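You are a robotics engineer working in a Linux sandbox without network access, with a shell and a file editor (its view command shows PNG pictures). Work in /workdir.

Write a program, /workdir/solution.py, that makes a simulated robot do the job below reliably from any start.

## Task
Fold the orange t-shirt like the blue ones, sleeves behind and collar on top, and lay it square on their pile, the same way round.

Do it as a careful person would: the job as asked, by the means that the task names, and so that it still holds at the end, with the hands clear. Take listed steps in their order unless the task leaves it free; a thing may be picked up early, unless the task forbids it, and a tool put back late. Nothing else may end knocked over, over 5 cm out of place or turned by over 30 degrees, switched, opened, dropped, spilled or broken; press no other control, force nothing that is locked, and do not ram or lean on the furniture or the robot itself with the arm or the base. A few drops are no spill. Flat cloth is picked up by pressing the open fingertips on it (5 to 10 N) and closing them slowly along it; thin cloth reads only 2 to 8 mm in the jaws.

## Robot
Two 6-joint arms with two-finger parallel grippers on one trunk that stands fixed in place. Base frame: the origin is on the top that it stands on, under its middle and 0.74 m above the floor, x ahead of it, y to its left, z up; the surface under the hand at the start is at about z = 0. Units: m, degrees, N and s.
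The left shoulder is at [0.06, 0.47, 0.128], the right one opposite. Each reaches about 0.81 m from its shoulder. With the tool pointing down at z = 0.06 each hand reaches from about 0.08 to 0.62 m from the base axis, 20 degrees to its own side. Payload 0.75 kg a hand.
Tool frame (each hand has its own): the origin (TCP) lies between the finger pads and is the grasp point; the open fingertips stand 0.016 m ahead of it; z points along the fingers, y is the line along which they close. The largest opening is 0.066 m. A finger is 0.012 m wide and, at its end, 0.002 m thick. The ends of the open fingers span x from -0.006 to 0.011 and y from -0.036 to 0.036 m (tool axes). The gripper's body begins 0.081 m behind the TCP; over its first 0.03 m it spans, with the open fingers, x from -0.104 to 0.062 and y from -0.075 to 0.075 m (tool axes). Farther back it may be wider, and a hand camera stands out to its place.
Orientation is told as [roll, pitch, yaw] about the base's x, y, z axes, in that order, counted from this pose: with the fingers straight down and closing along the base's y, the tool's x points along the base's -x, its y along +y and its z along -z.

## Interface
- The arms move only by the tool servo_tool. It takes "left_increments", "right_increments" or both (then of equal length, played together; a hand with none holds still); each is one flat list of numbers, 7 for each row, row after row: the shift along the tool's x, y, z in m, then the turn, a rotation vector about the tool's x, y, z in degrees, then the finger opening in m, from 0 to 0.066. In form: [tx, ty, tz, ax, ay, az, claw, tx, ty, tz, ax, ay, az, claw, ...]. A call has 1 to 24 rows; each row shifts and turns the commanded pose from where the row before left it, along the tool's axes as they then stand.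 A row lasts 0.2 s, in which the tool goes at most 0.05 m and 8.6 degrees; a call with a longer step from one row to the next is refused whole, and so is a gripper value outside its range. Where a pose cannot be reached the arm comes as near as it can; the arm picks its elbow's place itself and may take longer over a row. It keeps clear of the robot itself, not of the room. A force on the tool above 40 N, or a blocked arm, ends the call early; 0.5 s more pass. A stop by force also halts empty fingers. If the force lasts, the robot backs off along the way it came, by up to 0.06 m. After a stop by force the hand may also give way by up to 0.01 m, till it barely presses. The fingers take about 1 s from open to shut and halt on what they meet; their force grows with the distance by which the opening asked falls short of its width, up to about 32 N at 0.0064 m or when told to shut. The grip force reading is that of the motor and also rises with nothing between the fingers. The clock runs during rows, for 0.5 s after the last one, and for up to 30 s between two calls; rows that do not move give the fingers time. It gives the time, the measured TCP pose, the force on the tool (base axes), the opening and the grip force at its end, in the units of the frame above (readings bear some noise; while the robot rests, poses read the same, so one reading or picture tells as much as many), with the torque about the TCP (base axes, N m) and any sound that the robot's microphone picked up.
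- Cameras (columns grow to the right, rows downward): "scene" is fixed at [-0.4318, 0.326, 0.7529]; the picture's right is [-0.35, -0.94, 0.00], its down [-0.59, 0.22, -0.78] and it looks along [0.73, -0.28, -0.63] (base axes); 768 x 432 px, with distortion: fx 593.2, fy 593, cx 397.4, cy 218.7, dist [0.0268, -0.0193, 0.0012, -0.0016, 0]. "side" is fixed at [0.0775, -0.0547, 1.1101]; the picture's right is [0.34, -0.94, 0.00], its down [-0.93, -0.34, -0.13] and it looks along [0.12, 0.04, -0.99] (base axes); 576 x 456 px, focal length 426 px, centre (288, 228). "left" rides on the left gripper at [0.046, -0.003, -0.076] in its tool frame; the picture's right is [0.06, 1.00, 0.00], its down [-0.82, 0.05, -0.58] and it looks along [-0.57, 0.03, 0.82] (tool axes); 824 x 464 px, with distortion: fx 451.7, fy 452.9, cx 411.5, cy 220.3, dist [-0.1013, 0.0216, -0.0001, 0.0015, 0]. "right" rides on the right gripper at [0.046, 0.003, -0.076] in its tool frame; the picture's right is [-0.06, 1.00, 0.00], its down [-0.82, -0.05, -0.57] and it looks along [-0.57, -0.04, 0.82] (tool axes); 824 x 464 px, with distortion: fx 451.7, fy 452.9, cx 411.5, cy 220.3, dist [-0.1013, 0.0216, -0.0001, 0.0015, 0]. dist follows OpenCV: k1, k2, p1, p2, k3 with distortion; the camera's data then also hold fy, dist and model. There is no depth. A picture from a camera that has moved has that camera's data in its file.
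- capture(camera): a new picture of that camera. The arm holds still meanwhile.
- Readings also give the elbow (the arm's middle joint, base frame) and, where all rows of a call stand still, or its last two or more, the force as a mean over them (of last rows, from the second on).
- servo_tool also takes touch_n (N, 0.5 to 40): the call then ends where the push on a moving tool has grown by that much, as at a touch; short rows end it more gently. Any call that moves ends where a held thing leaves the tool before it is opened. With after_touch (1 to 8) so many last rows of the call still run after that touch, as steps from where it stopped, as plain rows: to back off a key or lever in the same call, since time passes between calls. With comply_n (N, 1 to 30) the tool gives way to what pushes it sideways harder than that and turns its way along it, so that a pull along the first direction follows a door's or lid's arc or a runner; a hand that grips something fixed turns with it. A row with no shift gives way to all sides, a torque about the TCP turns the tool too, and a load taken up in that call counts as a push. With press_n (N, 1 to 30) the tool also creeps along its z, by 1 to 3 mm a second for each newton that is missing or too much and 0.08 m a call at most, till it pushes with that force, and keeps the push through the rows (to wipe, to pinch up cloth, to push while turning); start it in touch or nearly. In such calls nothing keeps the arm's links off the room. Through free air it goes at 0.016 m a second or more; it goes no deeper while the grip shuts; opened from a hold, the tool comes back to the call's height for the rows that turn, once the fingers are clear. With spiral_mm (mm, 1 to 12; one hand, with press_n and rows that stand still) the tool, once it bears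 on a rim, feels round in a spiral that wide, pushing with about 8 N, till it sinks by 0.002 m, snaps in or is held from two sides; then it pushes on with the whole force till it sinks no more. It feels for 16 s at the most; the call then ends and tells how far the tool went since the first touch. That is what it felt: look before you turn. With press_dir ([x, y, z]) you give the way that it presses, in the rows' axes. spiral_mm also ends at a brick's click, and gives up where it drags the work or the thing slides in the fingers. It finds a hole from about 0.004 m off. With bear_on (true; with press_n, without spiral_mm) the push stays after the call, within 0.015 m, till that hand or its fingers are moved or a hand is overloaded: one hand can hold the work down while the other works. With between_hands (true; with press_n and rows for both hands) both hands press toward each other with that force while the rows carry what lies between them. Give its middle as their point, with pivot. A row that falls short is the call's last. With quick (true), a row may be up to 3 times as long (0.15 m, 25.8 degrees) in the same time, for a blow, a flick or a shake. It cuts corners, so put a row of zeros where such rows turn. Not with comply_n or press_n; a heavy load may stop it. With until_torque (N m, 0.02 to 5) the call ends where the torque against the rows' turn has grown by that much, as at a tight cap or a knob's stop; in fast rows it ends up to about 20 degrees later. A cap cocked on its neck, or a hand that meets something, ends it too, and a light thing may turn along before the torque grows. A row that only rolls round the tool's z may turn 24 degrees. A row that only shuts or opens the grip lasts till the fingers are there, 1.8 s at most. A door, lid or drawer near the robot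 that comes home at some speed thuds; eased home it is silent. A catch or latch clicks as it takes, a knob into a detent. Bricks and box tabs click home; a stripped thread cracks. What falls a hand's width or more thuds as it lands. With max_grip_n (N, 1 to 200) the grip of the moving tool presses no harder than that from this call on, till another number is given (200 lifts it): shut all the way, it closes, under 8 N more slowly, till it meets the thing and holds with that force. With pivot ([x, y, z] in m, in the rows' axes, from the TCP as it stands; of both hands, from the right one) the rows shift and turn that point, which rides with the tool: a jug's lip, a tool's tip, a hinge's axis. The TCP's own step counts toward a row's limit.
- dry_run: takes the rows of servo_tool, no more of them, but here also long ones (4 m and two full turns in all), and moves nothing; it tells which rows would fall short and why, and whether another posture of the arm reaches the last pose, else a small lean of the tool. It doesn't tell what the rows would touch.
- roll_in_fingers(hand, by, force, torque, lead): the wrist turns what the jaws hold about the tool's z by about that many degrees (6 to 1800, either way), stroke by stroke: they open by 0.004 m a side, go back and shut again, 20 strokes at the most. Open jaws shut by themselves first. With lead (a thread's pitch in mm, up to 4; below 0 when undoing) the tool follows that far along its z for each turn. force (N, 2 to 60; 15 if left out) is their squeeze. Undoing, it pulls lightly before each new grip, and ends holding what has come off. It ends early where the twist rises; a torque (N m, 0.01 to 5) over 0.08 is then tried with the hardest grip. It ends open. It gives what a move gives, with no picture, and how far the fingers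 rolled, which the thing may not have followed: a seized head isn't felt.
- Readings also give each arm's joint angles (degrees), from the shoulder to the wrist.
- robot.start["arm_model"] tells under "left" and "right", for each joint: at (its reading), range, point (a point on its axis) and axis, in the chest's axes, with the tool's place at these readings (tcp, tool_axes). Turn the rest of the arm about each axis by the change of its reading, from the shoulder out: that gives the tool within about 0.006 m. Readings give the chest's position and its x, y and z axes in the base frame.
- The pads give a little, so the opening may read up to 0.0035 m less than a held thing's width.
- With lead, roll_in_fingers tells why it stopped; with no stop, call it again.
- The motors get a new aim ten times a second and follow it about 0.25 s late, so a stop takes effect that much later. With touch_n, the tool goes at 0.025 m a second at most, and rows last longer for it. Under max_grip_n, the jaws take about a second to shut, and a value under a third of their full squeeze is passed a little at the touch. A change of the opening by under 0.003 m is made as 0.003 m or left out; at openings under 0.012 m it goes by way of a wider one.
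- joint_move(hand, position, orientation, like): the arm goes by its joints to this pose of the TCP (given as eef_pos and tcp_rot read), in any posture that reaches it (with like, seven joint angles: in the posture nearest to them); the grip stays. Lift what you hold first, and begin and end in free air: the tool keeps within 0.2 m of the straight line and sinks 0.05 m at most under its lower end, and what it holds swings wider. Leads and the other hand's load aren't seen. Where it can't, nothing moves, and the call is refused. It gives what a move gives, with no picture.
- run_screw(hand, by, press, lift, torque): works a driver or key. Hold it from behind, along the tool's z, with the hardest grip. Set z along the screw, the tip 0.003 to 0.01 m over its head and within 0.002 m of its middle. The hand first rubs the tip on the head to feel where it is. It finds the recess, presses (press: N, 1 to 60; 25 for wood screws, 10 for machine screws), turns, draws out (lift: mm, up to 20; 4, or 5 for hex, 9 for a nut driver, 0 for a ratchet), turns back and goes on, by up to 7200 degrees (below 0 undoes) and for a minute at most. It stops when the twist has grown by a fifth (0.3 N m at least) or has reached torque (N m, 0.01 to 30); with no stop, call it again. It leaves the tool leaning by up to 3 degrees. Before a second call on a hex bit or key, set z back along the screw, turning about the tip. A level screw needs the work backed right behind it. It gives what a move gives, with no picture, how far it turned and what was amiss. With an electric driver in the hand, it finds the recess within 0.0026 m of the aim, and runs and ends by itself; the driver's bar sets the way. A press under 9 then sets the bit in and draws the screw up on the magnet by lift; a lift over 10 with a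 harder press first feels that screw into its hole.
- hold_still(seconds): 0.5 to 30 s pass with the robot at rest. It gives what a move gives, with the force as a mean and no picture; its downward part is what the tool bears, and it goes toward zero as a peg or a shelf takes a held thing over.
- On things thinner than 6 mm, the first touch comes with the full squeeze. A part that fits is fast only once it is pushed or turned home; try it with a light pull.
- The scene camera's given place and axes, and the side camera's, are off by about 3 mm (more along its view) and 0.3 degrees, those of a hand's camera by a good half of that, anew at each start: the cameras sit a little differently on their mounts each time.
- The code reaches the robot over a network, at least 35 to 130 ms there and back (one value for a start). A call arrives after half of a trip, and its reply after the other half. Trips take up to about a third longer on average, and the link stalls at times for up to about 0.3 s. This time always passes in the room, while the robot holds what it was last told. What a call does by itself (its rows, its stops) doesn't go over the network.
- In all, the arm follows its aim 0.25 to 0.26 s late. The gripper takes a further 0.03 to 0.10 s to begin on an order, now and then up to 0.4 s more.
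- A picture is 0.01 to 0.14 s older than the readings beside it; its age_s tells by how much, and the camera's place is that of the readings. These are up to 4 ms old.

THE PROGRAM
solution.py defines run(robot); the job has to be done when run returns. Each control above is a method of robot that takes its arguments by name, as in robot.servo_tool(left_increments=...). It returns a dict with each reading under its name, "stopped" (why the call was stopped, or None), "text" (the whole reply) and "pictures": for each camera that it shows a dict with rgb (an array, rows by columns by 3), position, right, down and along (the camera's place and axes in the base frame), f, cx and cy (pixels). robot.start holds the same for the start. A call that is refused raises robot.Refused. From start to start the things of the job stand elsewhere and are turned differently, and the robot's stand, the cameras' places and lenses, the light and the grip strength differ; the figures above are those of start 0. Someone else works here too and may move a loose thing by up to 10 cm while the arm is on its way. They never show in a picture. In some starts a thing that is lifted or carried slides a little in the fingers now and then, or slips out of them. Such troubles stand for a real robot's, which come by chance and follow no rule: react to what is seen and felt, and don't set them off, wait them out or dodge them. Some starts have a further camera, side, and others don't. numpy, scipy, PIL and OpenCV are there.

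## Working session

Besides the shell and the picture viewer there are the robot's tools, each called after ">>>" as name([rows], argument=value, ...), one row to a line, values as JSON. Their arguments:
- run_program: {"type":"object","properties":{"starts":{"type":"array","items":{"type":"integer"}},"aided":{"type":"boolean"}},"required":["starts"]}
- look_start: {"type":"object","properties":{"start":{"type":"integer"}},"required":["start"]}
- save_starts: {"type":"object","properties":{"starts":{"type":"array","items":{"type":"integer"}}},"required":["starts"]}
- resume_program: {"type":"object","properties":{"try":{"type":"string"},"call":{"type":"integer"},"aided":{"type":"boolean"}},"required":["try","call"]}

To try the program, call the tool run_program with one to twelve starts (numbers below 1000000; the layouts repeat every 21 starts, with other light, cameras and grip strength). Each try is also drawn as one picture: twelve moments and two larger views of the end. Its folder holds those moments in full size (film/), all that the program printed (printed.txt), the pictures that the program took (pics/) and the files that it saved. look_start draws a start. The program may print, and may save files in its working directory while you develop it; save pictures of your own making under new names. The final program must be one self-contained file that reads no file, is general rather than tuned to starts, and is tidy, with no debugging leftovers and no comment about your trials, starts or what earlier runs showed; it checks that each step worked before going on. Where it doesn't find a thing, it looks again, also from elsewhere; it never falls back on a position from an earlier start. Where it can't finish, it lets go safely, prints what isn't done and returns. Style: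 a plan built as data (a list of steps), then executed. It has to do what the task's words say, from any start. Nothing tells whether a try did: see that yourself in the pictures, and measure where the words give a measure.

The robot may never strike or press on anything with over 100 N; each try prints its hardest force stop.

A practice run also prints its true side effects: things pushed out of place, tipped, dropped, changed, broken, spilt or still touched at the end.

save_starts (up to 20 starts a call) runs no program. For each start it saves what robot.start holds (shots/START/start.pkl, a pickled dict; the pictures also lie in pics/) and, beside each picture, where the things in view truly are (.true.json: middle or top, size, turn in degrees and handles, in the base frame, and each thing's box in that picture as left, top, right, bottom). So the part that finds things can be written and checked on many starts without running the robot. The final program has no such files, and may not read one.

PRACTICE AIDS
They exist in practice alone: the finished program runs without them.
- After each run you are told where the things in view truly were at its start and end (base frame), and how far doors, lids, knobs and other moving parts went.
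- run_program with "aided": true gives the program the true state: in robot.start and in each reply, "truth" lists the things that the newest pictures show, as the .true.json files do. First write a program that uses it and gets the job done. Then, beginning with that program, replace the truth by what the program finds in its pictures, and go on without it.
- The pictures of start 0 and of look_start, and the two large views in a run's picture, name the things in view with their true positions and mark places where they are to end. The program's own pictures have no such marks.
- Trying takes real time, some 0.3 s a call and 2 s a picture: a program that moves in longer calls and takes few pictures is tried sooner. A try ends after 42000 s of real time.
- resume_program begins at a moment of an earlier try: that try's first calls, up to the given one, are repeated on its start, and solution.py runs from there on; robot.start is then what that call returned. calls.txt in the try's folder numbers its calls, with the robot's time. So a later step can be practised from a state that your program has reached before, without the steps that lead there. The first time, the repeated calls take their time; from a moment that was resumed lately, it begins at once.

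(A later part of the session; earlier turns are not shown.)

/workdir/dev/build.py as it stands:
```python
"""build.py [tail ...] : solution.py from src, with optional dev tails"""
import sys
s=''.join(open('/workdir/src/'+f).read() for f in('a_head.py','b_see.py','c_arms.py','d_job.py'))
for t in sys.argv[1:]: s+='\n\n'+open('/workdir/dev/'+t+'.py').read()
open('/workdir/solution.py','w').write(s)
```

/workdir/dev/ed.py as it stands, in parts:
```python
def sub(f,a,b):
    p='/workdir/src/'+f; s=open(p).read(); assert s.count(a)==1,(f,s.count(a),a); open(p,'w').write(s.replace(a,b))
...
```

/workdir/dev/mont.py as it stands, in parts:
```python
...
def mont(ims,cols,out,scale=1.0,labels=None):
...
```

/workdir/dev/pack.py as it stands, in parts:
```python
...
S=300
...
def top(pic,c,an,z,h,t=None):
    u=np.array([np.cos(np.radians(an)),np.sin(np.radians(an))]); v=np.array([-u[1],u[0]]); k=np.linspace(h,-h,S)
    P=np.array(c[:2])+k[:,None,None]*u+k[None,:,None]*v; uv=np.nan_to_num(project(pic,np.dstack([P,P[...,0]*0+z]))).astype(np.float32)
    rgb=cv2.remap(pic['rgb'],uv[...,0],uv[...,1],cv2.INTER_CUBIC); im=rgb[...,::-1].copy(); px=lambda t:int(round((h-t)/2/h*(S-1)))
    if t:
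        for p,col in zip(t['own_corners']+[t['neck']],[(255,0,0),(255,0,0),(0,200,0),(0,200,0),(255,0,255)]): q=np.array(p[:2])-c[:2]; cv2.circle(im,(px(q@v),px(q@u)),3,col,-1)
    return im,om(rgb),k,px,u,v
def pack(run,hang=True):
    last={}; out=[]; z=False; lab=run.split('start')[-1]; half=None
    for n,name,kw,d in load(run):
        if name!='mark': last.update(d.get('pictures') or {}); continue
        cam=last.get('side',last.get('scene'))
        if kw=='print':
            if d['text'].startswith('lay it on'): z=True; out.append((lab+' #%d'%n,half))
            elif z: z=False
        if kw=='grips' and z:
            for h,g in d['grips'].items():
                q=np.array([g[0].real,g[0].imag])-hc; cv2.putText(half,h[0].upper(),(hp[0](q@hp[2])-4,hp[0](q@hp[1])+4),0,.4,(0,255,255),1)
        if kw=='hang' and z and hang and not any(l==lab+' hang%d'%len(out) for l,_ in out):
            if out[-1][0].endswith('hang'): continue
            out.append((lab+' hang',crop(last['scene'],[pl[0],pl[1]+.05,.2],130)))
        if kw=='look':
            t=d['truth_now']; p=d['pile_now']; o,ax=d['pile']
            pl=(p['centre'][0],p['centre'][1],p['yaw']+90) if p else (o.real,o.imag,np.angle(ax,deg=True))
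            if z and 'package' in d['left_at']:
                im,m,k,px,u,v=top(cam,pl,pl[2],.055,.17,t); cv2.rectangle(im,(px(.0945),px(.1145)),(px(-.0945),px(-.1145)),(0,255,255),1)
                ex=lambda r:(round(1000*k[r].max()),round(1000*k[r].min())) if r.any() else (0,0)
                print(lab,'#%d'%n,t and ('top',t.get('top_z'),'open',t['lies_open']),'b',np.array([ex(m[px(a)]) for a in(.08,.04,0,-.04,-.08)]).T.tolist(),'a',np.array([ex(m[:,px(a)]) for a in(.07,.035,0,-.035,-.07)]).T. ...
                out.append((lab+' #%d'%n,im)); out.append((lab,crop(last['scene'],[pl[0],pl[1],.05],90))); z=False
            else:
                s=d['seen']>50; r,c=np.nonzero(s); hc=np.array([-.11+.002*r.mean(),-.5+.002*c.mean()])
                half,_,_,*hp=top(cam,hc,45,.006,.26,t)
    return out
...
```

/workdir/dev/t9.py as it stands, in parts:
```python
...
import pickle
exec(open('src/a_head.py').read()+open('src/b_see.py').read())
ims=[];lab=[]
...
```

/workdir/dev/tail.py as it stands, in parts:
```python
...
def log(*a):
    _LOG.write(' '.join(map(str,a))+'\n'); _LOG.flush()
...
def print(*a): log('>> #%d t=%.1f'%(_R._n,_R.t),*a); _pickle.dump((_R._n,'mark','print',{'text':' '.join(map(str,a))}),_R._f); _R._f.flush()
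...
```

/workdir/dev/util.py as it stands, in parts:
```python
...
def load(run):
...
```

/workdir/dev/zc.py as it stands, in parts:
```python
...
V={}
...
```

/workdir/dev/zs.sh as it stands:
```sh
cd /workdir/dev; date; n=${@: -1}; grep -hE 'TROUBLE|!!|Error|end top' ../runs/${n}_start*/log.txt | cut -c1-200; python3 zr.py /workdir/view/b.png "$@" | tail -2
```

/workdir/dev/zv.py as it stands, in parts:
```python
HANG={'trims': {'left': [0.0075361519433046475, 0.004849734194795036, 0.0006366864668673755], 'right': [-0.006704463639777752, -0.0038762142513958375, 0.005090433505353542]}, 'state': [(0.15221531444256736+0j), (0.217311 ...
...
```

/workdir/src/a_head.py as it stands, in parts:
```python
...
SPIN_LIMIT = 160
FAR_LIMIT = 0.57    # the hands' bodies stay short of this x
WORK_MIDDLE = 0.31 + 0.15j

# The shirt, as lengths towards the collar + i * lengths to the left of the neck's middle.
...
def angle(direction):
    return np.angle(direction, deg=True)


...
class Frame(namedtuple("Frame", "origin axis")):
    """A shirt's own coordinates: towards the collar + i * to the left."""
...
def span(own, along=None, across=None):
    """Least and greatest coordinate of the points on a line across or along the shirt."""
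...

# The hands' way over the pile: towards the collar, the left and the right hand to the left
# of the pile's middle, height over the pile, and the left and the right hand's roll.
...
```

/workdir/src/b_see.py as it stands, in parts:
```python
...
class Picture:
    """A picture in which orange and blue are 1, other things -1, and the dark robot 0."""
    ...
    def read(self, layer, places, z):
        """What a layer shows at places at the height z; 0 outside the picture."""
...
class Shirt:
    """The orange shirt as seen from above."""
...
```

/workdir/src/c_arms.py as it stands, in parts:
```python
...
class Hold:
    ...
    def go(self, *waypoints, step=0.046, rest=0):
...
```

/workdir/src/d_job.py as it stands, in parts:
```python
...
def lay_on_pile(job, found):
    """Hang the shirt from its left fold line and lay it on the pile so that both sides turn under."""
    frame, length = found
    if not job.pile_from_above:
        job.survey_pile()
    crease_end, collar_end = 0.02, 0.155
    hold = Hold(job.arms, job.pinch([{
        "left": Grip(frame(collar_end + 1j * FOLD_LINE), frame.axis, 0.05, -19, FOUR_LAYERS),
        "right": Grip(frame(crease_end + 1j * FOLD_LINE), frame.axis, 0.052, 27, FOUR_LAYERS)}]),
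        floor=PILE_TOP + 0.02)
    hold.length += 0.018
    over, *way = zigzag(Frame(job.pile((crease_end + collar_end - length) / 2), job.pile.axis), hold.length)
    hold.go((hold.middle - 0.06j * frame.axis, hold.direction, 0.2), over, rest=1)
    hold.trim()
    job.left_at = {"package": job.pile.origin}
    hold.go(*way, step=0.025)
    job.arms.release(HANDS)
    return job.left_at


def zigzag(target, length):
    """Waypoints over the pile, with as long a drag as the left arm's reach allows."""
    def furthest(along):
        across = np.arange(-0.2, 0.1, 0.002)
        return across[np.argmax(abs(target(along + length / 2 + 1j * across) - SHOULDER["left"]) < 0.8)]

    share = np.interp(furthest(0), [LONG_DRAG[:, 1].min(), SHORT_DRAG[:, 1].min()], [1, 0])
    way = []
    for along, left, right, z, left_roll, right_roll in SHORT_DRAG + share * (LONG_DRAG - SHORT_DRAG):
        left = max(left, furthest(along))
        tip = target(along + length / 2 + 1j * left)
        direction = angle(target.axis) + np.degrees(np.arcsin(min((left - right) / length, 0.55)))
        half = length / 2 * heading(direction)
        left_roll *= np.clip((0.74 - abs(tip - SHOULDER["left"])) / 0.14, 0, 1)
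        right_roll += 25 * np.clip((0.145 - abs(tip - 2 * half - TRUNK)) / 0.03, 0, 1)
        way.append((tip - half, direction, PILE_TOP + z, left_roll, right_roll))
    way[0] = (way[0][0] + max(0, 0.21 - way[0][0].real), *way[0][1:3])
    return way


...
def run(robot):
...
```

View /workdir/view/b.png

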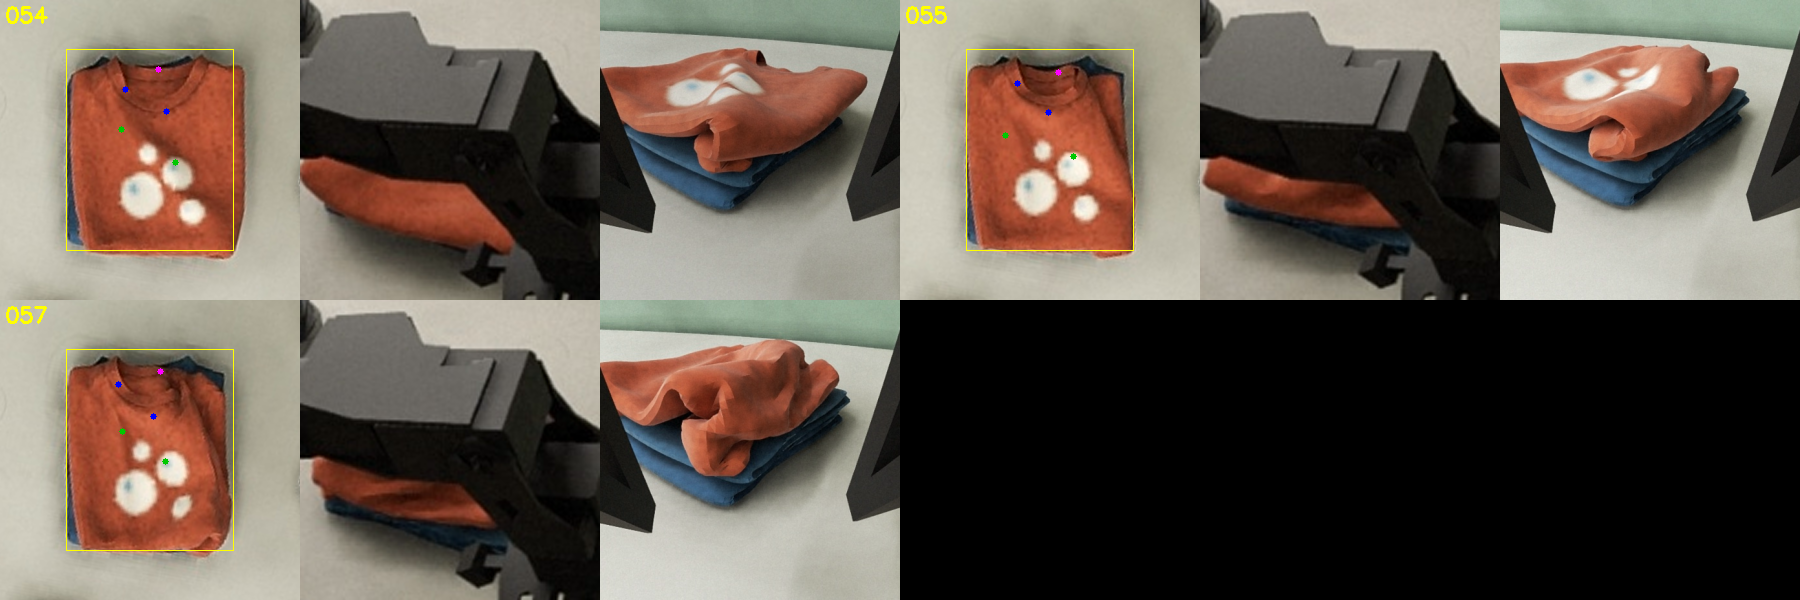

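```bash
cd /workdir && cat > dev/t21.py <<'E'
import json,glob,numpy as np
rows=[]
for s in range(21):
    t=json.load(open(glob.glob(f'/workdir/shots/{s}/pics/*side*.true.json')[0])); t=t if isinstance(t,list) else t.get('things',t)
    p=[o for o in t if 'blue' in o['name'] and o['centre'][2]>.02][0]
    o=complex(*p['centre'][:2]); ax=np.exp(1j*np.radians(p['yaw']+90)); b=np.arange(-.25,.12,.002)
    lim=lambda a:b[np.argmax(abs(o+ax*(a+1j*b)-(.06+.47j))<.8)]
    rows.append((round(lim(.05),3),s,np.round(o,3),round(p['yaw']+90),round(lim(-.1),3),'crease end',np.round(o+ax*(-.1-.1j),3),np.round(o+ax*(-.1+.08j),3)))
for r in sorted(rows,key=lambda r:-r[0]): print(*r)
E
python3 dev/t21.py; python3 -c "
import pickle;d=pickle.load(open('/workdir/shots/0/start.pkl','rb'));import pprint;pprint.pprint(d['arm_model']['left'])"
```

```text
-0.03 5 (0.24-0.265j) 0 -0.06 crease end (0.14-0.365j) (0.14-0.185j)
-0.03 19 (0.266-0.271j) 17 -0.022 crease end (0.2-0.396j) (0.147-0.224j)
-0.038 3 (0.233-0.251j) -14 -0.104 crease end (0.112-0.324j) (0.155-0.149j)
-0.038 18 (0.22-0.255j) -15 -0.102 crease end (0.098-0.326j) (0.144-0.152j)
-0.058 11 (0.254-0.226j) -25 -0.16 crease end (0.121-0.274j) (0.197-0.111j)
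-0.06 20 (0.222-0.246j) 9 -0.064 crease end (0.139-0.36j) (0.111-0.183j)
-0.066 0 (0.259-0.218j) -17 -0.144 crease end (0.134-0.284j) (0.187-0.112j)
-0.08 15 (0.165-0.236j) 4 -0.086 crease end (0.072-0.343j) (0.06-0.163j)
-0.086 10 (0.252-0.206j) 1 -0.116 crease end (0.154-0.308j) (0.151-0.128j)
-0.09 12 (0.071-0.226j) -21 -0.138 crease end (-0.058-0.284j) (0.006-0.115j)
-0.094 13 (0.179-0.214j) -27 -0.178 crease end (0.045-0.258j) (0.126-0.097j)
-0.1 4 (0.099-0.216j) -17 -0.142 crease end (-0.026-0.282j) (0.027-0.11j)
-0.104 9 (0.192-0.201j) -18 -0.166 crease end (0.066-0.265j) (0.122-0.094j)
-0.112 1 (0.073-0.228j) 15 -0.076 crease end (0.002-0.35j) (-0.044-0.177j)
-0.114 2 (0.207-0.188j) -6 -0.152 crease end (0.097-0.277j) (0.116-0.098j)
-0.114 8 (0.199-0.216j) 28 -0.07 crease end (0.158-0.351j) (0.073-0.192j)
-0.124 17 (0.108-0.205j) 8 -0.11 crease end (0.023-0.318j) (-0.002-0.14j)
-0.134 16 (0.151-0.214j) 31 -0.072 crease end (0.117-0.351j) (0.024-0.197j)
-0.136 6 (0.156-0.177j) -7 -0.166 crease end (0.045-0.264j) (0.066-0.085j)
-0.14 14 (0.151-0.202j) 27 -0.09 crease end (0.107-0.336j) (0.026-0.176j)
-0.172 7 (0.24-0.138j) 26 -0.146 crease end (0.194-0.272j) (0.115-0.11j)
{'at': [24.1, -18.99, 0.0, 94.98, 0.07, 105.09, 23.93],
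 'axis': [[0.0, 0.0, -1.0],
          [0.4084, 0.9128, 0.0],
          [0.0, 0.0, 0.0],
          [0.4084, 0.9128, 0.0],
          [-0.8857, 0.3962, -0.2421],
          [0.4086, 0.9127, -0.0011],
          [0.0176, -0.0067, 0.9998]],
 'point': [[0.06, 0.47, -0.048],
           [0.06, 0.47, 0.0],
           [0.06, 0.47, 0.0],
           [0.0223, 0.4869, 0.3031],
           [0.1994, 0.4076, 0.3515],
           [0.288, 0.368, 0.3757],
           [0.2861, 0.3687, 0.271]],
 'range': [[-175.0, 175.0],
           [-104.0, 70.0],
           [0.0, 0.0],
           [2.0, 178.0],
           [-175.0, 175.0],
           [-105.0, 126.0],
           [-175.0, 175.0]],
 'slides': [False, False, False, False, False, False, False],
 'tcp': [0.2845, 0.3693, 0.176],
 'tool_axes': [[-0.9999, 0.0024, 0.0169],
               [0.0026, 1.0, 0.0066],
               [-0.0168, 0.0067, -0.9998]]}
```

```bash
cd /workdir && cat >> dev/zv.py <<'E'
V[58]=dict(hang=HANG,path=[(.025,[(.008,.05,.05,.277),(0,-.03,-.03,.258),(-.003,-.03,-.07,.215),(-.003,-.03,-.09,.135,0,0,.01),(-.003,-.03,-.07,.11,0,0,.012),(-.003,.005,-.01,.088,-15,0,.012),(0,.055,.05,.05,-35,-5,.005),(.005,.088,.09,.022,-45,-10)])])
V[59]=dict(hang=HANG,path=[(.025,[(.008,.04,.04,.277),(0,-.03,-.03,.258),(-.005,-.03,-.085,.215),(-.005,-.03,-.11,.155,0,0,0),(-.005,-.03,-.085,.125,0,0,.01),(-.005,-.03,-.05,.09,0,0,.025),(-.003,0,-.01,.065,-15,0,.025),(0,.05,.045,.04,-35,-5,.015),(.005,.085,.085,.022,-45,-10)])])
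E
python3 dev/build.py tail zc zv
```

```text
(no output)
```

>>> resume_program(try="054_start72", call=136, aided=true)

```text
start 72: the program ran to its end; ended at 199 s after 9 calls; force stops 0; side effects: none; picture: runs/058_start72/film.png
truly, at the start (base frame, m): orange t-shirt middle [0.23, 0.156, 0.028], its own corners (two of the hem, then the upper outer ends) [[0.181, 0.14, 0.002], [0.218, 0.189, 0.002], [0.187, 0.22, 0.01], [0.224, 0.088, 0.001]], the middle of its top edge [0.292, 0.158, 0.016], 20% lying open; folded blue t-shirt middle [0.192, -0.201, 0.031], turned -108.0 degrees; folded blue t-shirt middle [0.19, -0.196, 0.01], turned -111.0 degrees
truly, at the end (base frame, m): orange t-shirt middle [0.175, -0.185, 0.056], its own corners (two of the hem, then the upper outer ends) [[0.278, -0.177, 0.043], [0.235, -0.208, 0.046], [0.222, -0.155, 0.043], [0.185, -0.216, 0.051]], the middle of its top edge [0.276, -0.227, 0.051], 27% lying open; folded blue t-shirt middle [0.192, -0.201, 0.031], turned -108.0 degrees; folded blue t-shirt middle [0.19, -0.196, 0.01], turned -111.0 degrees; shallow washing basket middle [0.48, 0.65, 0.03], turned -90.0 degrees
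```

>>> resume_program(try="054_start72", call=136, aided=true)

```text
start 72: the program ran to its end; ended at 202 s after 9 calls; force stops 0; side effects: none; picture: runs/059_start72/film.png
truly, at the start (base frame, m): orange t-shirt middle [0.23, 0.156, 0.028], its own corners (two of the hem, then the upper outer ends) [[0.181, 0.14, 0.002], [0.218, 0.189, 0.002], [0.187, 0.22, 0.01], [0.224, 0.088, 0.001]], the middle of its top edge [0.292, 0.158, 0.016], 20% lying open; folded blue t-shirt middle [0.192, -0.201, 0.031], turned -108.0 degrees; folded blue t-shirt middle [0.19, -0.196, 0.01], turned -111.0 degrees
truly, at the end (base frame, m): orange t-shirt middle [0.175, -0.187, 0.057], its own corners (two of the hem, then the upper outer ends) [[0.279, -0.178, 0.043], [0.232, -0.211, 0.046], [0.221, -0.16, 0.043], [0.184, -0.216, 0.055]], the middle of its top edge [0.277, -0.229, 0.051], 26% lying open; folded blue t-shirt middle [0.192, -0.201, 0.031], turned -108.0 degrees; folded blue t-shirt middle [0.19, -0.196, 0.01], turned -111.0 degrees; shallow washing basket middle [0.48, 0.65, 0.03], turned -90.0 degrees
```

```bash
cd /workdir && bash dev/zs.sh 050 055 058 059
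```

```text
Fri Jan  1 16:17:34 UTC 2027
#7 t=199.1 real=355 end top 0.092 open 0.26Traceback (most recent call last):
  File "/workdir/dev/zr.py", line 9, in <module>
    o,ax=d['pile']; pl=(o.real,o.imag,np.angle(ax,deg=True))
         ~^^^^^^^^
KeyError: 'pile'
```

View /workdir/view/b.png

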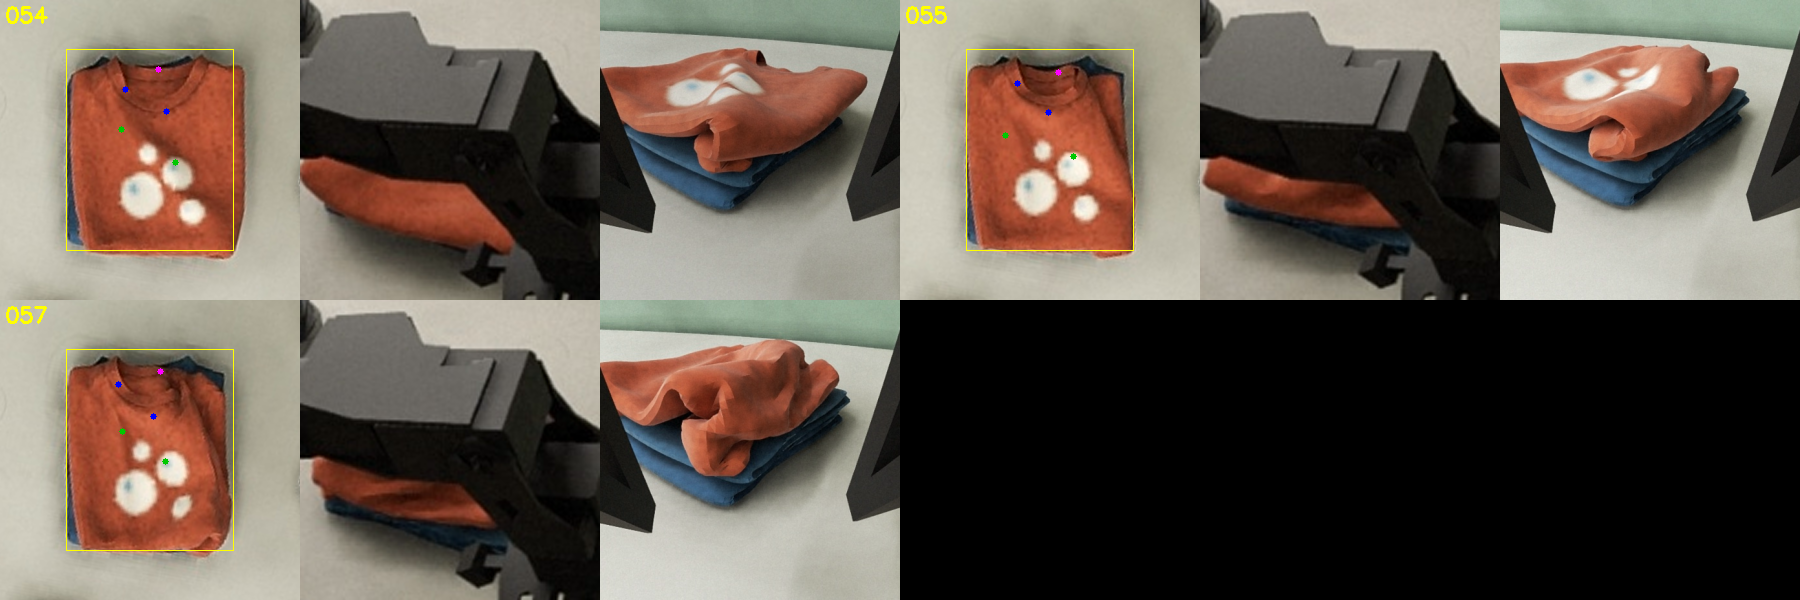

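```bash
cd /workdir/dev && python3 zr.py /workdir/view/b.png 055 058 059
```

```text
055 top 0.088 open 0.27 neck (88-10j) hem (43+1j) slv (16+50j) box (103, -121) (94, -95) fill 0.871 
   b [[92, 93, 92, 88, 84, 80], [-76, -82, -86, -93, -94, -94]] a [[94, 101, 93, 88, 84], [-111, -113, -114, -112, -121]]
058 top 0.091 open 0.27 neck (88+1j) hem (43+7j) slv (14+53j) box (104, -121) (105, -85) fill 0.869 
   b [[104, 105, 103, 98, 94, 90], [-62, -74, -78, -81, -84, -84]] a [[94, 97, 94, 80, 62], [-114, -114, -115, -114, -120]]
059 top 0.092 open 0.26 neck (89-0j) hem (41+3j) slv (15+48j) box (104, -123) (104, -84) fill 0.863 
   b [[103, 103, 101, 95, 88, 85], [-68, -77, -82, -84, -82, -80]] a [[95, 97, 94, 85, 78], [-111, -112, -112, -113, -120]]
```

View /workdir/view/b.png

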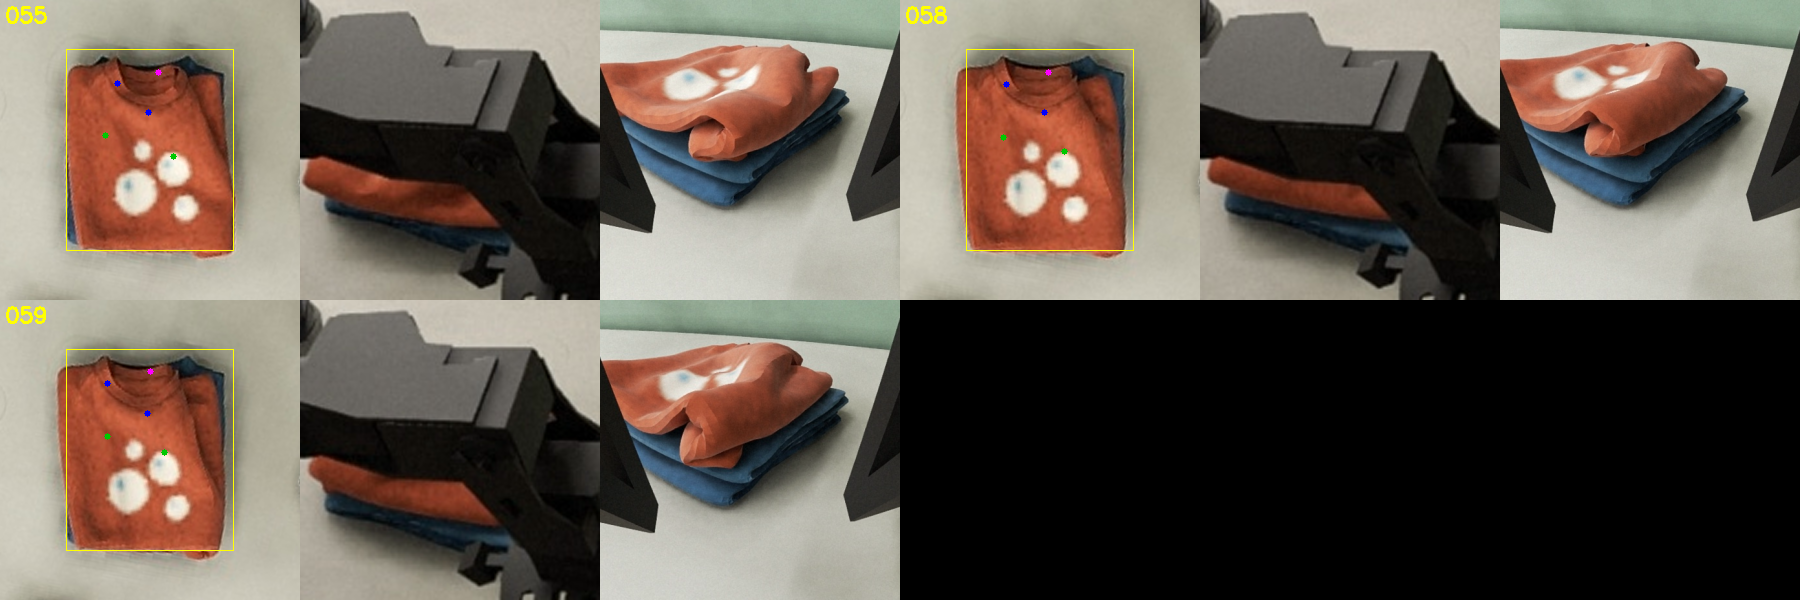

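```bash
cd /workdir && cp -r src src_059 && cat > dev/e31.py <<'E'
import sys; sys.path.insert(0,'/workdir/dev')
from ed import *
s=open('/workdir/src/a_head.py').read(); i=s.index("# The hands' way over the pile")
s=s[:i]+'''# The hands' way over the pile: towards the collar, the left and the right hand to the left of the
# pile's middle, height over the pile, the left and the right hand's roll, and the right hand's rise.
SHORT_DRAG = np.array([[0.015, 0.095, 0.09, 0.315, 0, 0, 0],
                       [0.008, 0.035, 0.035, 0.277, 0, 0, 0],
                       [0, -0.03, -0.03, 0.256, 0, 0, 0],
                       [-0.005, -0.03, -0.085, 0.212, 0, 0, 0],
                       [-0.005, -0.03, -0.108, 0.138, 0, 0, 0.013],
                       [-0.005, -0.03, -0.083, 0.113, 0, 0, 0.017],
                       [-0.003, 0, -0.02, 0.09, -15, 0, 0.017],
                       [0, 0.045, 0.042, 0.05, -35, -5, 0.008],
                       [0.005, 0.075, 0.083, 0.022, -45, -10, 0]])
LONG_DRAG = np.array([[0.015, 0.1, 0.085, 0.315, 0, 0, 0],
                      [0.01, 0.04, 0.04, 0.277, 0, 0, 0],
                      [0.005, -0.035, -0.035, 0.255, 0, 0, 0],
                      [0.005, -0.097, -0.11, 0.2, 0, 0, 0],
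                      [0.005, -0.1, -0.145, 0.15, 0, 0, 0],
                      [0.005, -0.082, -0.105, 0.15, 0, 0, 0],
                      [0.005, -0.026, -0.035, 0.13, 0, 0, 0],
                      [0.006, 0.045, 0.047, 0.07, -35, -5, 0],
                      [0.007, 0.073, 0.082, 0.022, -45, -10, 0]])


'''
open('/workdir/src/a_head.py','w').write(s)
sub('d_job.py','''    over, *way = zigzag(Frame(job.pile((crease_end + collar_end - length) / 2), job.pile.axis), hold.length)
    hold.go((hold.middle - 0.06j * frame.axis, hold.direction, 0.2), over, rest=1)
''','''    way = zigzag(Frame(job.pile((crease_end + collar_end - length) / 2), job.pile.axis), hold.length)
    over, direction, z = way[0][:3]
    hold.go((hold.middle - 0.06j * frame.axis, hold.direction, 0.2),
            (max(over.real, CLEAR_OF_TRUNK) + 1j * over.imag, direction, z), rest=1)
''')
sub('d_job.py','for along, left, right, z, left_roll, right_roll in SHORT','for along, left, right, z, left_roll, right_roll, rise in SHORT')
sub('d_job.py','''PILE_TOP + z, left_roll, right_roll))
    way[0] = (way[0][0] + max(0, 0.21 - way[0][0].real), *way[0][1:3])
''','''PILE_TOP + z, left_roll, right_roll, rise))
''')
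sub('a_head.py','''FAR_LIMIT = 0.57    # the hands' bodies stay short of this x
''','''FAR_LIMIT = 0.57    # the hands' bodies stay short of this x
CLEAR_OF_TRUNK = 0.21    # the x at which both hands pass the trunk
''')
E
python3 dev/e31.py; head -3 src/b_see.py; head -5 src/d_job.py; cat dev/t16.py; cat dev/util.py; cat dev/fake2.py
```

```text
# ---------------------------------------------------------------- pictures

CELL, CORNER, CELLS = 0.002, -0.11 - 0.5j, (345, 560)


# ---------------------------------------------------------------- looking

class Job:
from looks import *
import solution as S, types
for l in sum([looks(a) for a in sys.argv[1:]],[]):
    if not l['prev'].startswith(('open','lay it ac','spread','!','turn')): continue
    t=l['truth']; sh=S.Shirt(l['seen']/100.); C=np.array([c[0]+1j*c[1] for c in t['own_corners']])
    job=types.SimpleNamespace(shirt=sh,left_at=l.get('left_at',{}),draws=0,missed=[])
    s='%-7s %-6s'%(l['label'],l['prev'][:6]); nm=lambda r:','.join('%s%d'%('hhss'[abs(C-p).argmin()],1000*abs(C-p).min()) for p in r)
    for k,f in (('C',S.diagonals),('S',S.open_sides),('F',S.side_to_turn)):
        r=f(job)
        if r: s+=' %s(%s)'%(k,nm(r[0]))
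    if S.shoulders(job): s+=' P'
    if S.spread_frame(job): s+=' H'
    print(s,end=' | ')
import pickle,cv2,numpy as np,json,sys
sys.path.insert(0,'/workdir/dev')
from mont import mont
np.set_printoptions(precision=3,suppress=True,linewidth=200)
def load(run):
    out=[]
    with open(run+'/log.pkl','rb') as f:
        while True:
            try: n,name,kw,d=pickle.load(f)
            except EOFError: break
            if isinstance(d,dict):
                for c,p in (d.get('pictures') or {}).items():
                    p['rgb']=cv2.imdecode(p['rgb'],1)
            out.append((n,name,kw,d))
    return out
def project(pic,P):
    d=np.asarray(P,float)-pic['position']
    z=d@pic['along']; z=np.where(z>1e-3,z,np.nan); x=d@pic['right']/z; y=d@pic['down']/z
    if 'dist' in pic:
        k1,k2,p1,p2,k3=pic['dist']; r=x*x+y*y; g=1+k1*r+k2*r*r+k3*r**3
        g=np.where(r<2,g,np.nan)
        x,y=x*g+2*p1*x*y+p2*(r+2*x*x),y*g+p1*(r+2*y*y)+2*p2*x*y
    return np.stack([x*pic['f']+pic['cx'],y*pic.get('fy',pic['f'])+pic['cy']],-1)
def ortho(pic,z=0,res=.002,x=(-.2,.7),y=(-.65,.85)):
    X,Y=np.meshgrid(np.arange(x[1],x[0],-res),np.arange(y[1],y[0],-res),indexing='ij')
    uv=np.nan_to_num(project(pic,np.stack([X,Y,X*0+z],-1)),nan=-9).astype(np.float32)
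    im=cv2.remap(pic['rgb'],uv[...,0],uv[...,1],cv2.INTER_LINEAR)[...,::-1].copy()
    return im
def grid(im,res=.002,x=(-.2,.7),y=(-.65,.85)):
    for a in np.arange(-.2,.9,.1):
        for b in np.arange(-.7,.9,.1):
            cv2.drawMarker(im,(int(round((y[1]-b)/res)),int(round((x[1]-a)/res))),(0,255,255) if abs(a)>1e-6 or abs(b)>1e-6 else (0,0,255),0,5,1)
    return im
"""dry check of solution.py: a kinematic stand-in that shows a series of still states"""
import sys,os,time; sys.path.insert(0,'/workdir/dev')
from util import *
from scipy.spatial.transform import Rotation as Rot
R0=np.diag([-1.,1,-1])
def states(spec):
    out=[]
    for run,tags in spec:
        last={}
        for k,name,kw,d in load('/workdir/runs/'+run):
            if name!='mark': last.update(d.get('pictures') or {})
            if name=='start' and 'start' in tags or name=='mark' and kw in tags: out.append(dict(last))
    return out
class Fake:
    class Refused(Exception): pass
    def __init__(s,S):
        s.S=S; s.k=-1; s.rep=dict(pickle.load(open('/workdir/shots/7/start.pkl','rb'))); s.start=dict(s.rep); s.rep['pictures']={}
        s.P={h:(np.array(s.rep[h+'_eef_pos']),Rot.from_euler('xyz',s.rep[h+'_tcp_rot'],degrees=True).as_matrix()@R0) for h in('left','right')}
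    def capture(s,camera):
        if camera=='side': s.k=min(s.k+1,len(s.S)-1)
        return dict(s.rep,pictures={camera:s.S[s.k]['scene' if camera=='scene' else 'side']},text='')
    def dry_run(s,**kw): return {'text':'every row is in reach','stopped':None}
    def joint_move(s,hand,position,orientation,like):
        print('   resync',np.array(position)-s.P[hand][0]); s.P[hand]=np.array(position),Rot.from_euler('xyz',orientation,degrees=True).as_matrix()@R0; return dict(s.rep,text='',stopped=None)
    def servo_tool(s,**kw):
        r=dict(s.rep,text='',stopped=None,pictures={})
        for h in s.P:
            if h+'_increments' not in kw: continue
            p,R=s.P[h]; rows=np.reshape(kw[h+'_increments'],(-1,7)); k=3 if kw.get('quick') else 1
            assert np.isfinite(rows).all() and np.linalg.norm(rows[:,:3],axis=1).max()<=.05*k and np.linalg.norm(rows[:,3:6],axis=1).max()<=8.6*k and len(rows)<=24,rows
            for w in rows: p=p+R@w[:3]; R=R@Rot.from_rotvec(w[3:6],degrees=True).as_matrix()
            s.P[h]=p,R; q=p-[0,0,.02*np.hypot(p[0]-.06,abs(p[1]-(.47 if h=='left' else -.47)))]
            r[h+'_eef_pos']=list(q); r[h+'_tcp_rot']=list(Rot.from_matrix(R@R0).as_euler('xyz',degrees=True)); r[h+'_opening']=max(.003,w[6]); r[h+'_wrist_force']=[0,0,12. if q[2]<.015 else 0]; r[h+'_gripper_force']=30
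        r['time']=s.rep['time']+.5+.2*len(rows); s.rep=r; return r
if __name__=='__main__':
    S=states([('007_start7',('start','lay1','two0')),('007_start1',('two1',)),('007_start7',('two2',)),('029_start7',('half',)),('035_start7',('done',))])
    D="/tmp/999_start0"; os.makedirs(D,exist_ok=True); f=Fake(S); os.chdir(D); sys.path.insert(0,'/workdir'); import solution; t=time.process_time(); solution.run(f); print('cpu',time.process_time()-t); print(open('log.txt').read())
```

```bash
cd /workdir && python3 dev/build.py && cat > dev/pk.py <<'E'
"""cache of package pictures"""
import sys,glob,os; sys.path.insert(0,'/workdir/dev')
from util import *
def packages(run):
    f=run+'/packs.pkl'
    if os.path.exists(f): return pickle.load(open(f,'rb'))
    last={}; out=[]; lab=run.split('/')[-1].replace('_start',':')
    for n,name,kw,d in load(run):
        if name!='mark': last.update(d.get('pictures') or {}); continue
        if kw=='end' or kw=='look' and 'package' in d.get('left_at',{}):
            p=d.get('pile_now'); true=p and (complex(*p['centre'][:2]),np.exp(1j*np.radians(p['yaw']+90)))
            if not(true or d.get('pile')): continue
            out.append(dict(label=lab,n=n,pics=dict(last),pile=d.get('pile') or true,true=true,truth=d['truth_now'],seen=d.get('seen')))
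    pickle.dump(out,open(f,'wb')); return out
def allp(pats): return [p for a in pats for r in sorted(glob.glob('/workdir/runs/'+a+'*')) if os.path.exists(r+'/log.pkl') for p in packages(r)]
E
cat > dev/t22.py <<'E'
from pk import *
sys.path.insert(0,'/workdir'); import solution as S
from pack import top
ims=[];labs=[]
for p in allp(sys.argv[1:]):
    pile=S.Frame(*p['pile']); pic=S.Picture(p['pics']['side']); sh=S.Shirt(p['seen']/100 if p['seen'] is not None else pic.read(pic.orange,S.GRID,.054))
    own=pile.own(sh.places); A=np.array([S.span(own,across=b) for b in(-.06,-.045,.045,.06)]); B=np.array([S.span(own,along=a) for a in(-.08,-.04,0,.04)])
    (cx,cy),(w,h),an=cv2.minAreaRect(np.c_[own.real,own.imag].astype(np.float32)); area=len(own)*4e-6
    if 45<an%180<135: w,h=h,w
    t=p['truth'] or {}
    pr=pile.own(sh.white.mean())-complex(cx,cy) if len(sh.white) else 0
    print('%-8s top %.3f open %.2f | size %3.0f %3.0f mid %3.0f %3.0f turn %3.0f fill %.3f area %.4f print %.4f at %3.0f %3.0f | a'%(p['label'],t.get('top_z') or 0,t.get('lies_open',0),w*1e3,h*1e3,cx*1e3,cy*1e3,(an+45)%90-45,area/(w+.002)/(h+.002),area,len(sh.white)*4e-6,pr.real*1e3,pr.imag*1e3),np.round(np.median(A,0)*1e3),'b',np.round(np.median(B,0)*1e3),'box',np.round(1e3*np.array([own.real.min(),own.real.max(),own.imag.min(),own.imag.max()])))
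    im,m,k,px,u,v=top(p['pics']['side'],(pile.origin.real,pile.origin.imag),S.angle(pile.axis),.055,.15); cv2.rectangle(im,(px(.0945),px(.1145)),(px(-.0945),px(-.1145)),(0,255,255),1); ims.append(im); labs.append(p['label'])
mont(ims,7,'/workdir/view/b.png',.85,labs)
E
cd dev && python3 t22.py 03[5-9] 04 05
```

```text
Traceback (most recent call last):
  File "/workdir/dev/t22.py", line 6, in <module>
    pile=S.Frame(*p['pile']); pic=S.Picture(p['pics']['side']); sh=S.Shirt(p['seen']/100 if p['seen'] is not None else pic.read(pic.orange,S.GRID,.054))
                                                                   ~~~~~~~^^^^^^^^^^^^^^^^^^^^^^^^^^^^^^^^^^^^^^^^^^^^^^^^^^^^^^^^^^^^^^^^^^^^^^^^^^^^^^
  File "/workdir/solution.py", line 255, in __init__
    self.places = GRID[self.mask]
                  ~~~~^^^^^^^^^^^
IndexError: boolean index did not match indexed array along axis 0; size of axis is 345 but size of corresponding boolean axis is 370
```

View /workdir/view/b.png

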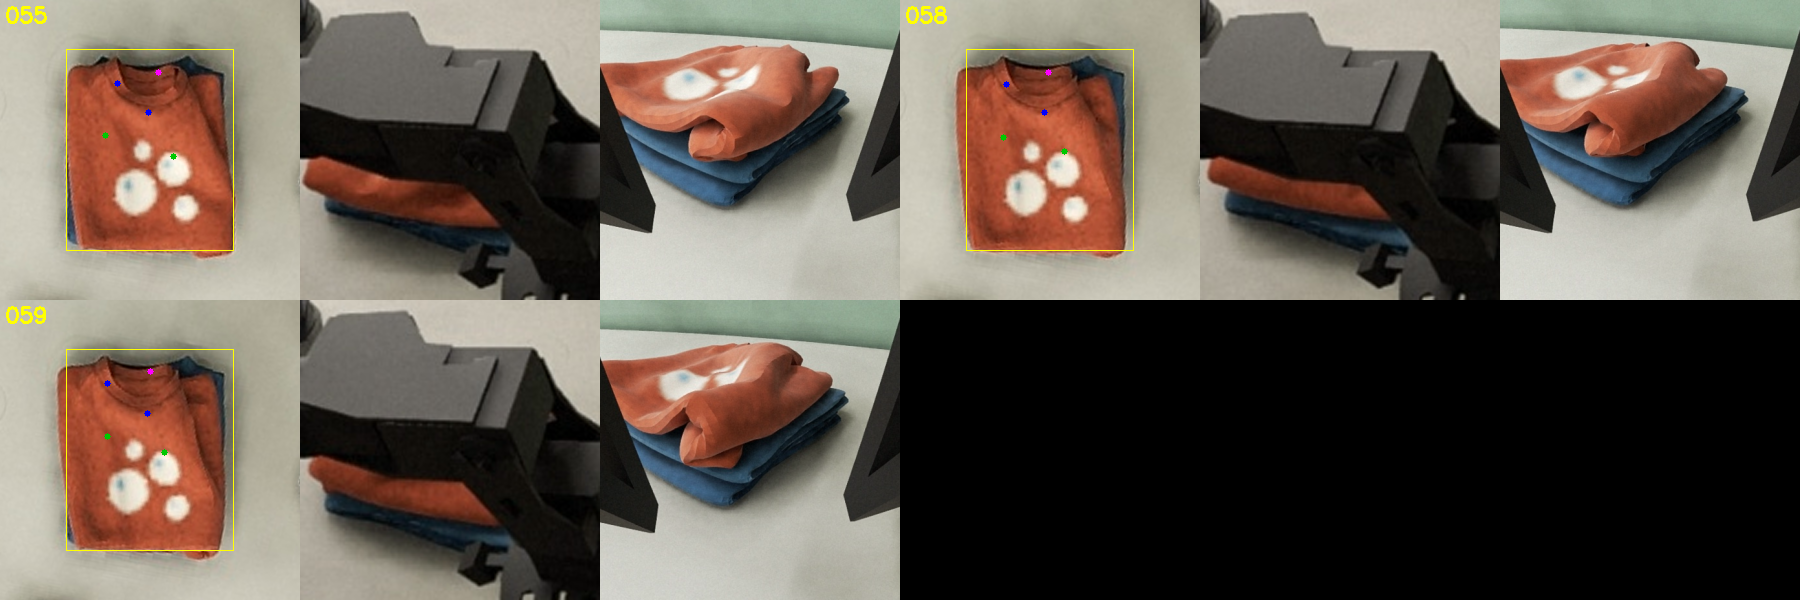

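```bash
cd /workdir/dev && sed -i "s/if p\['seen'\] is not None else/if p['seen'] is not None and p['seen'].shape==S.CELLS else/" t22.py && python3 t22.py 03[5-9] 04 05
```

```text
037:21   top 0.074 open 0.33 | size 295 193 mid -22  19 turn   1 fill 0.840 area 0.0485 print 0.0035 at  -9   9 | a [-149.  115.] b [-74. 111.] box [-168.  126.  -78.  118.]
037:26   top 0.090 open 0.33 | size 317 178 mid -24  19 turn  -1 fill 0.827 area 0.0474 print 0.0036 at  -1  -2 | a [-143.  124.] b [-68. 104.] box [-183.  133.  -72.  107.]
037:26   top 0.085 open 0.33 | size 319 178 mid -25  19 turn  -1 fill 0.837 area 0.0483 print 0.0038 at  -1  -3 | a [-168.  124.] b [-68. 104.] box [-184.  133.  -72.  107.]
038:34   top 0.076 open 0.27 | size 234 189 mid   5  11 turn  -1 fill 0.873 area 0.0394 print 0.0039 at -48   9 | a [-101.  112.] b [-80. 104.] box [-111.  122.  -85.  105.]
038:36   top 0.083 open 0.27 | size 236 195 mid  -5   1 turn   2 fill 0.849 area 0.0397 print 0.0040 at -49   4 | a [-117.  106.] b [-87.  95.] box [-122.  114.  -94.  100.]
038:37   top 0.091 open 0.31 | size 270 196 mid  -8  17 turn  -9 fill 0.831 area 0.0447 print 0.0041 at -34  -2 | a [-139.  114.] b [-66. 109.] box [-156.  119.  -97.  115.]
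038:38   top 0.080 open 0.28 | size 231 194 mid   5  14 turn  -4 fill 0.897 area 0.0409 print 0.0043 at -49  10 | a [-102.  109.] b [-78. 112.] box [-107.  119.  -88.  115.]
038:39   top 0.090 open 0.26 | size 237 186 mid   5  14 turn   3 fill 0.839 area 0.0378 print 0.0040 at -40   3 | a [-100.  110.] b [-68. 103.] box [-116.  126.  -77.  109.]
038:40   top 0.088 open 0.27 | size 247 181 mid -13  15 turn   3 fill 0.864 area 0.0393 print 0.0042 at -32  -2 | a [-123.  102.] b [-74. 104.] box [-135.  112.  -79.  107.]
038:47   top 0.098 open 0.28 | size 290 172 mid  -2  21 turn  -7 fill 0.786 area 0.0399 print 0.0033 at -23 -11 | a [-127.  115.] b [-57. 101.] box [-153.  137.  -61.  118.]
040:47   top 0.096 open 0.27 | size 209 214 mid  18   4 turn  12 fill 0.849 area 0.0387 print 0.0034 at -40   8 | a [-86. 118.] b [-98.  97.] box [-100.  134. -111.  105.]
041:47   top 0.096 open 0.25 | size 228 188 mid  26  18 turn   2 fill 0.801 area 0.0351 print 0.0042 at -36   3 | a [-61. 129.] b [-54. 109.] box [-90. 142. -73. 113.]
042:47   top 0.091 open 0.28 | size 224 210 mid  20   0 turn   3 fill 0.822 area 0.0394 print 0.0038 at -39  12 | a [-76. 123.] b [-86. 101.] box [ -94.  136. -101.  107.]
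043:47   top 0.101 open 0.24 | size 228 186 mid  18   2 turn   0 fill 0.800 area 0.0346 print 0.0038 at -34   7 | a [-74. 121.] b [-69.  90.] box [-96. 132. -91.  95.]
044:47   top 0.096 open 0.24 | size 215 201 mid  15  10 turn  16 fill 0.789 area 0.0348 print 0.0032 at -35 -12 | a [-91. 105.] b [-86.  88.] box [-104.  138.  -95.   95.]
045:47   top 0.093 open 0.29 | size 267 191 mid -26  -7 turn   3 fill 0.810 area 0.0420 print 0.0033 at  -7   6 | a [-141.   90.] b [-91.  86.] box [-158.  106. -105.   93.]
048:47   top 0.092 open 0.25 | size 220 181 mid  14  11 turn  -2 fill 0.855 area 0.0348 print 0.0043 at -32 -14 | a [-78. 115.] b [-70. 100.] box [-96. 122. -83. 101.]
049:47   top 0.099 open 0.27 | size 219 212 mid  16  -2 turn   5 fill 0.836 area 0.0395 print 0.0038 at -35   1 | a [-91. 119.] b [-106.   93.] box [ -98.  130. -109.   97.]
050:47   top 0.090 open 0.26 | size 217 198 mid   3   5 turn  -1 fill 0.858 area 0.0375 print 0.0042 at -34  -3 | a [-95. 108.] b [-78. 101.] box [-104.  112.  -95.  105.]
051:47   top 0.094 open 0.27 | size 230 204 mid   7   9 turn   0 fill 0.809 area 0.0387 print 0.0036 at -29   7 | a [-92. 106.] b [-90. 107.] box [-108.  122.  -93.  111.]
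052:64   top 0.085 open 0.30 | size 252 205 mid  -6  14 turn  -0 fill 0.840 area 0.0442 print 0.0039 at -39   0 | a [-128.  105.] b [-79. 114.] box [-131.  120.  -89.  117.]
052:66   top 0.103 open 0.28 | size 234 212 mid  16   6 turn  11 fill 0.788 area 0.0398 print 0.0040 at -39   7 | a [-91.  99.] b [-94. 101.] box [-115.  141. -109.  111.]
052:75   top 0.079 open 0.32 | size 240 214 mid  13   7 turn   8 fill 0.857 area 0.0447 print 0.0039 at -30 -11 | a [-102.  125.] b [-93. 108.] box [-119.  136.  -98.  122.]
052:75   top 0.079 open 0.32 | size 238 213 mid  12   7 turn   9 fill 0.866 area 0.0448 print 0.0039 at -29 -10 | a [-102.  126.] b [-92. 107.] box [-118.  137.  -98.  122.]
052:81   top 0.093 open 0.27 | size 229 200 mid -12  -2 turn  -0 fill 0.850 area 0.0396 print 0.0044 at -31 -12 | a [-124.   99.] b [-87.  96.] box [-127.  102. -102.   98.]
054:72   top 0.090 open 0.29 | size 229 199 mid  -8  -9 turn   0 fill 0.897 area 0.0416 print 0.0041 at -36  -2 | a [-118.  102.] b [-106.   86.] box [-122.  107. -108.   91.]
055:72   top 0.088 open 0.27 | size 230 188 mid  -9  -1 turn   2 fill 0.855 area 0.0377 print 0.0041 at -31  -5 | a [-114.   93.] b [-92.  91.] box [-122.  104.  -97.   94.]
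056:72   top 0.094 open 0.28 | size 233 207 mid  -1   4 turn   6 fill 0.820 area 0.0402 print 0.0039 at -34   6 | a [-110.   97.] b [-92. 104.] box [-114.  111. -109.  109.]
057:72   top 0.101 open 0.26 | size 226 185 mid  -7   1 turn   1 fill 0.864 area 0.0368 print 0.0038 at -31  -3 | a [-114.   93.] b [-88.  91.] box [-120.  106.  -92.   94.]
058:72   top 0.091 open 0.27 | size 229 187 mid -10  10 turn   3 fill 0.864 area 0.0379 print 0.0040 at -30  -5 | a [-116.   93.] b [-83. 101.] box [-122.  103.  -86.  106.]
059:72   top 0.092 open 0.26 | size 229 190 mid -10   9 turn   0 fill 0.846 area 0.0376 print 0.0039 at -29  -6 | a [-118.   95.] b [-84.  98.] box [-124.  104.  -86.  105.]
```

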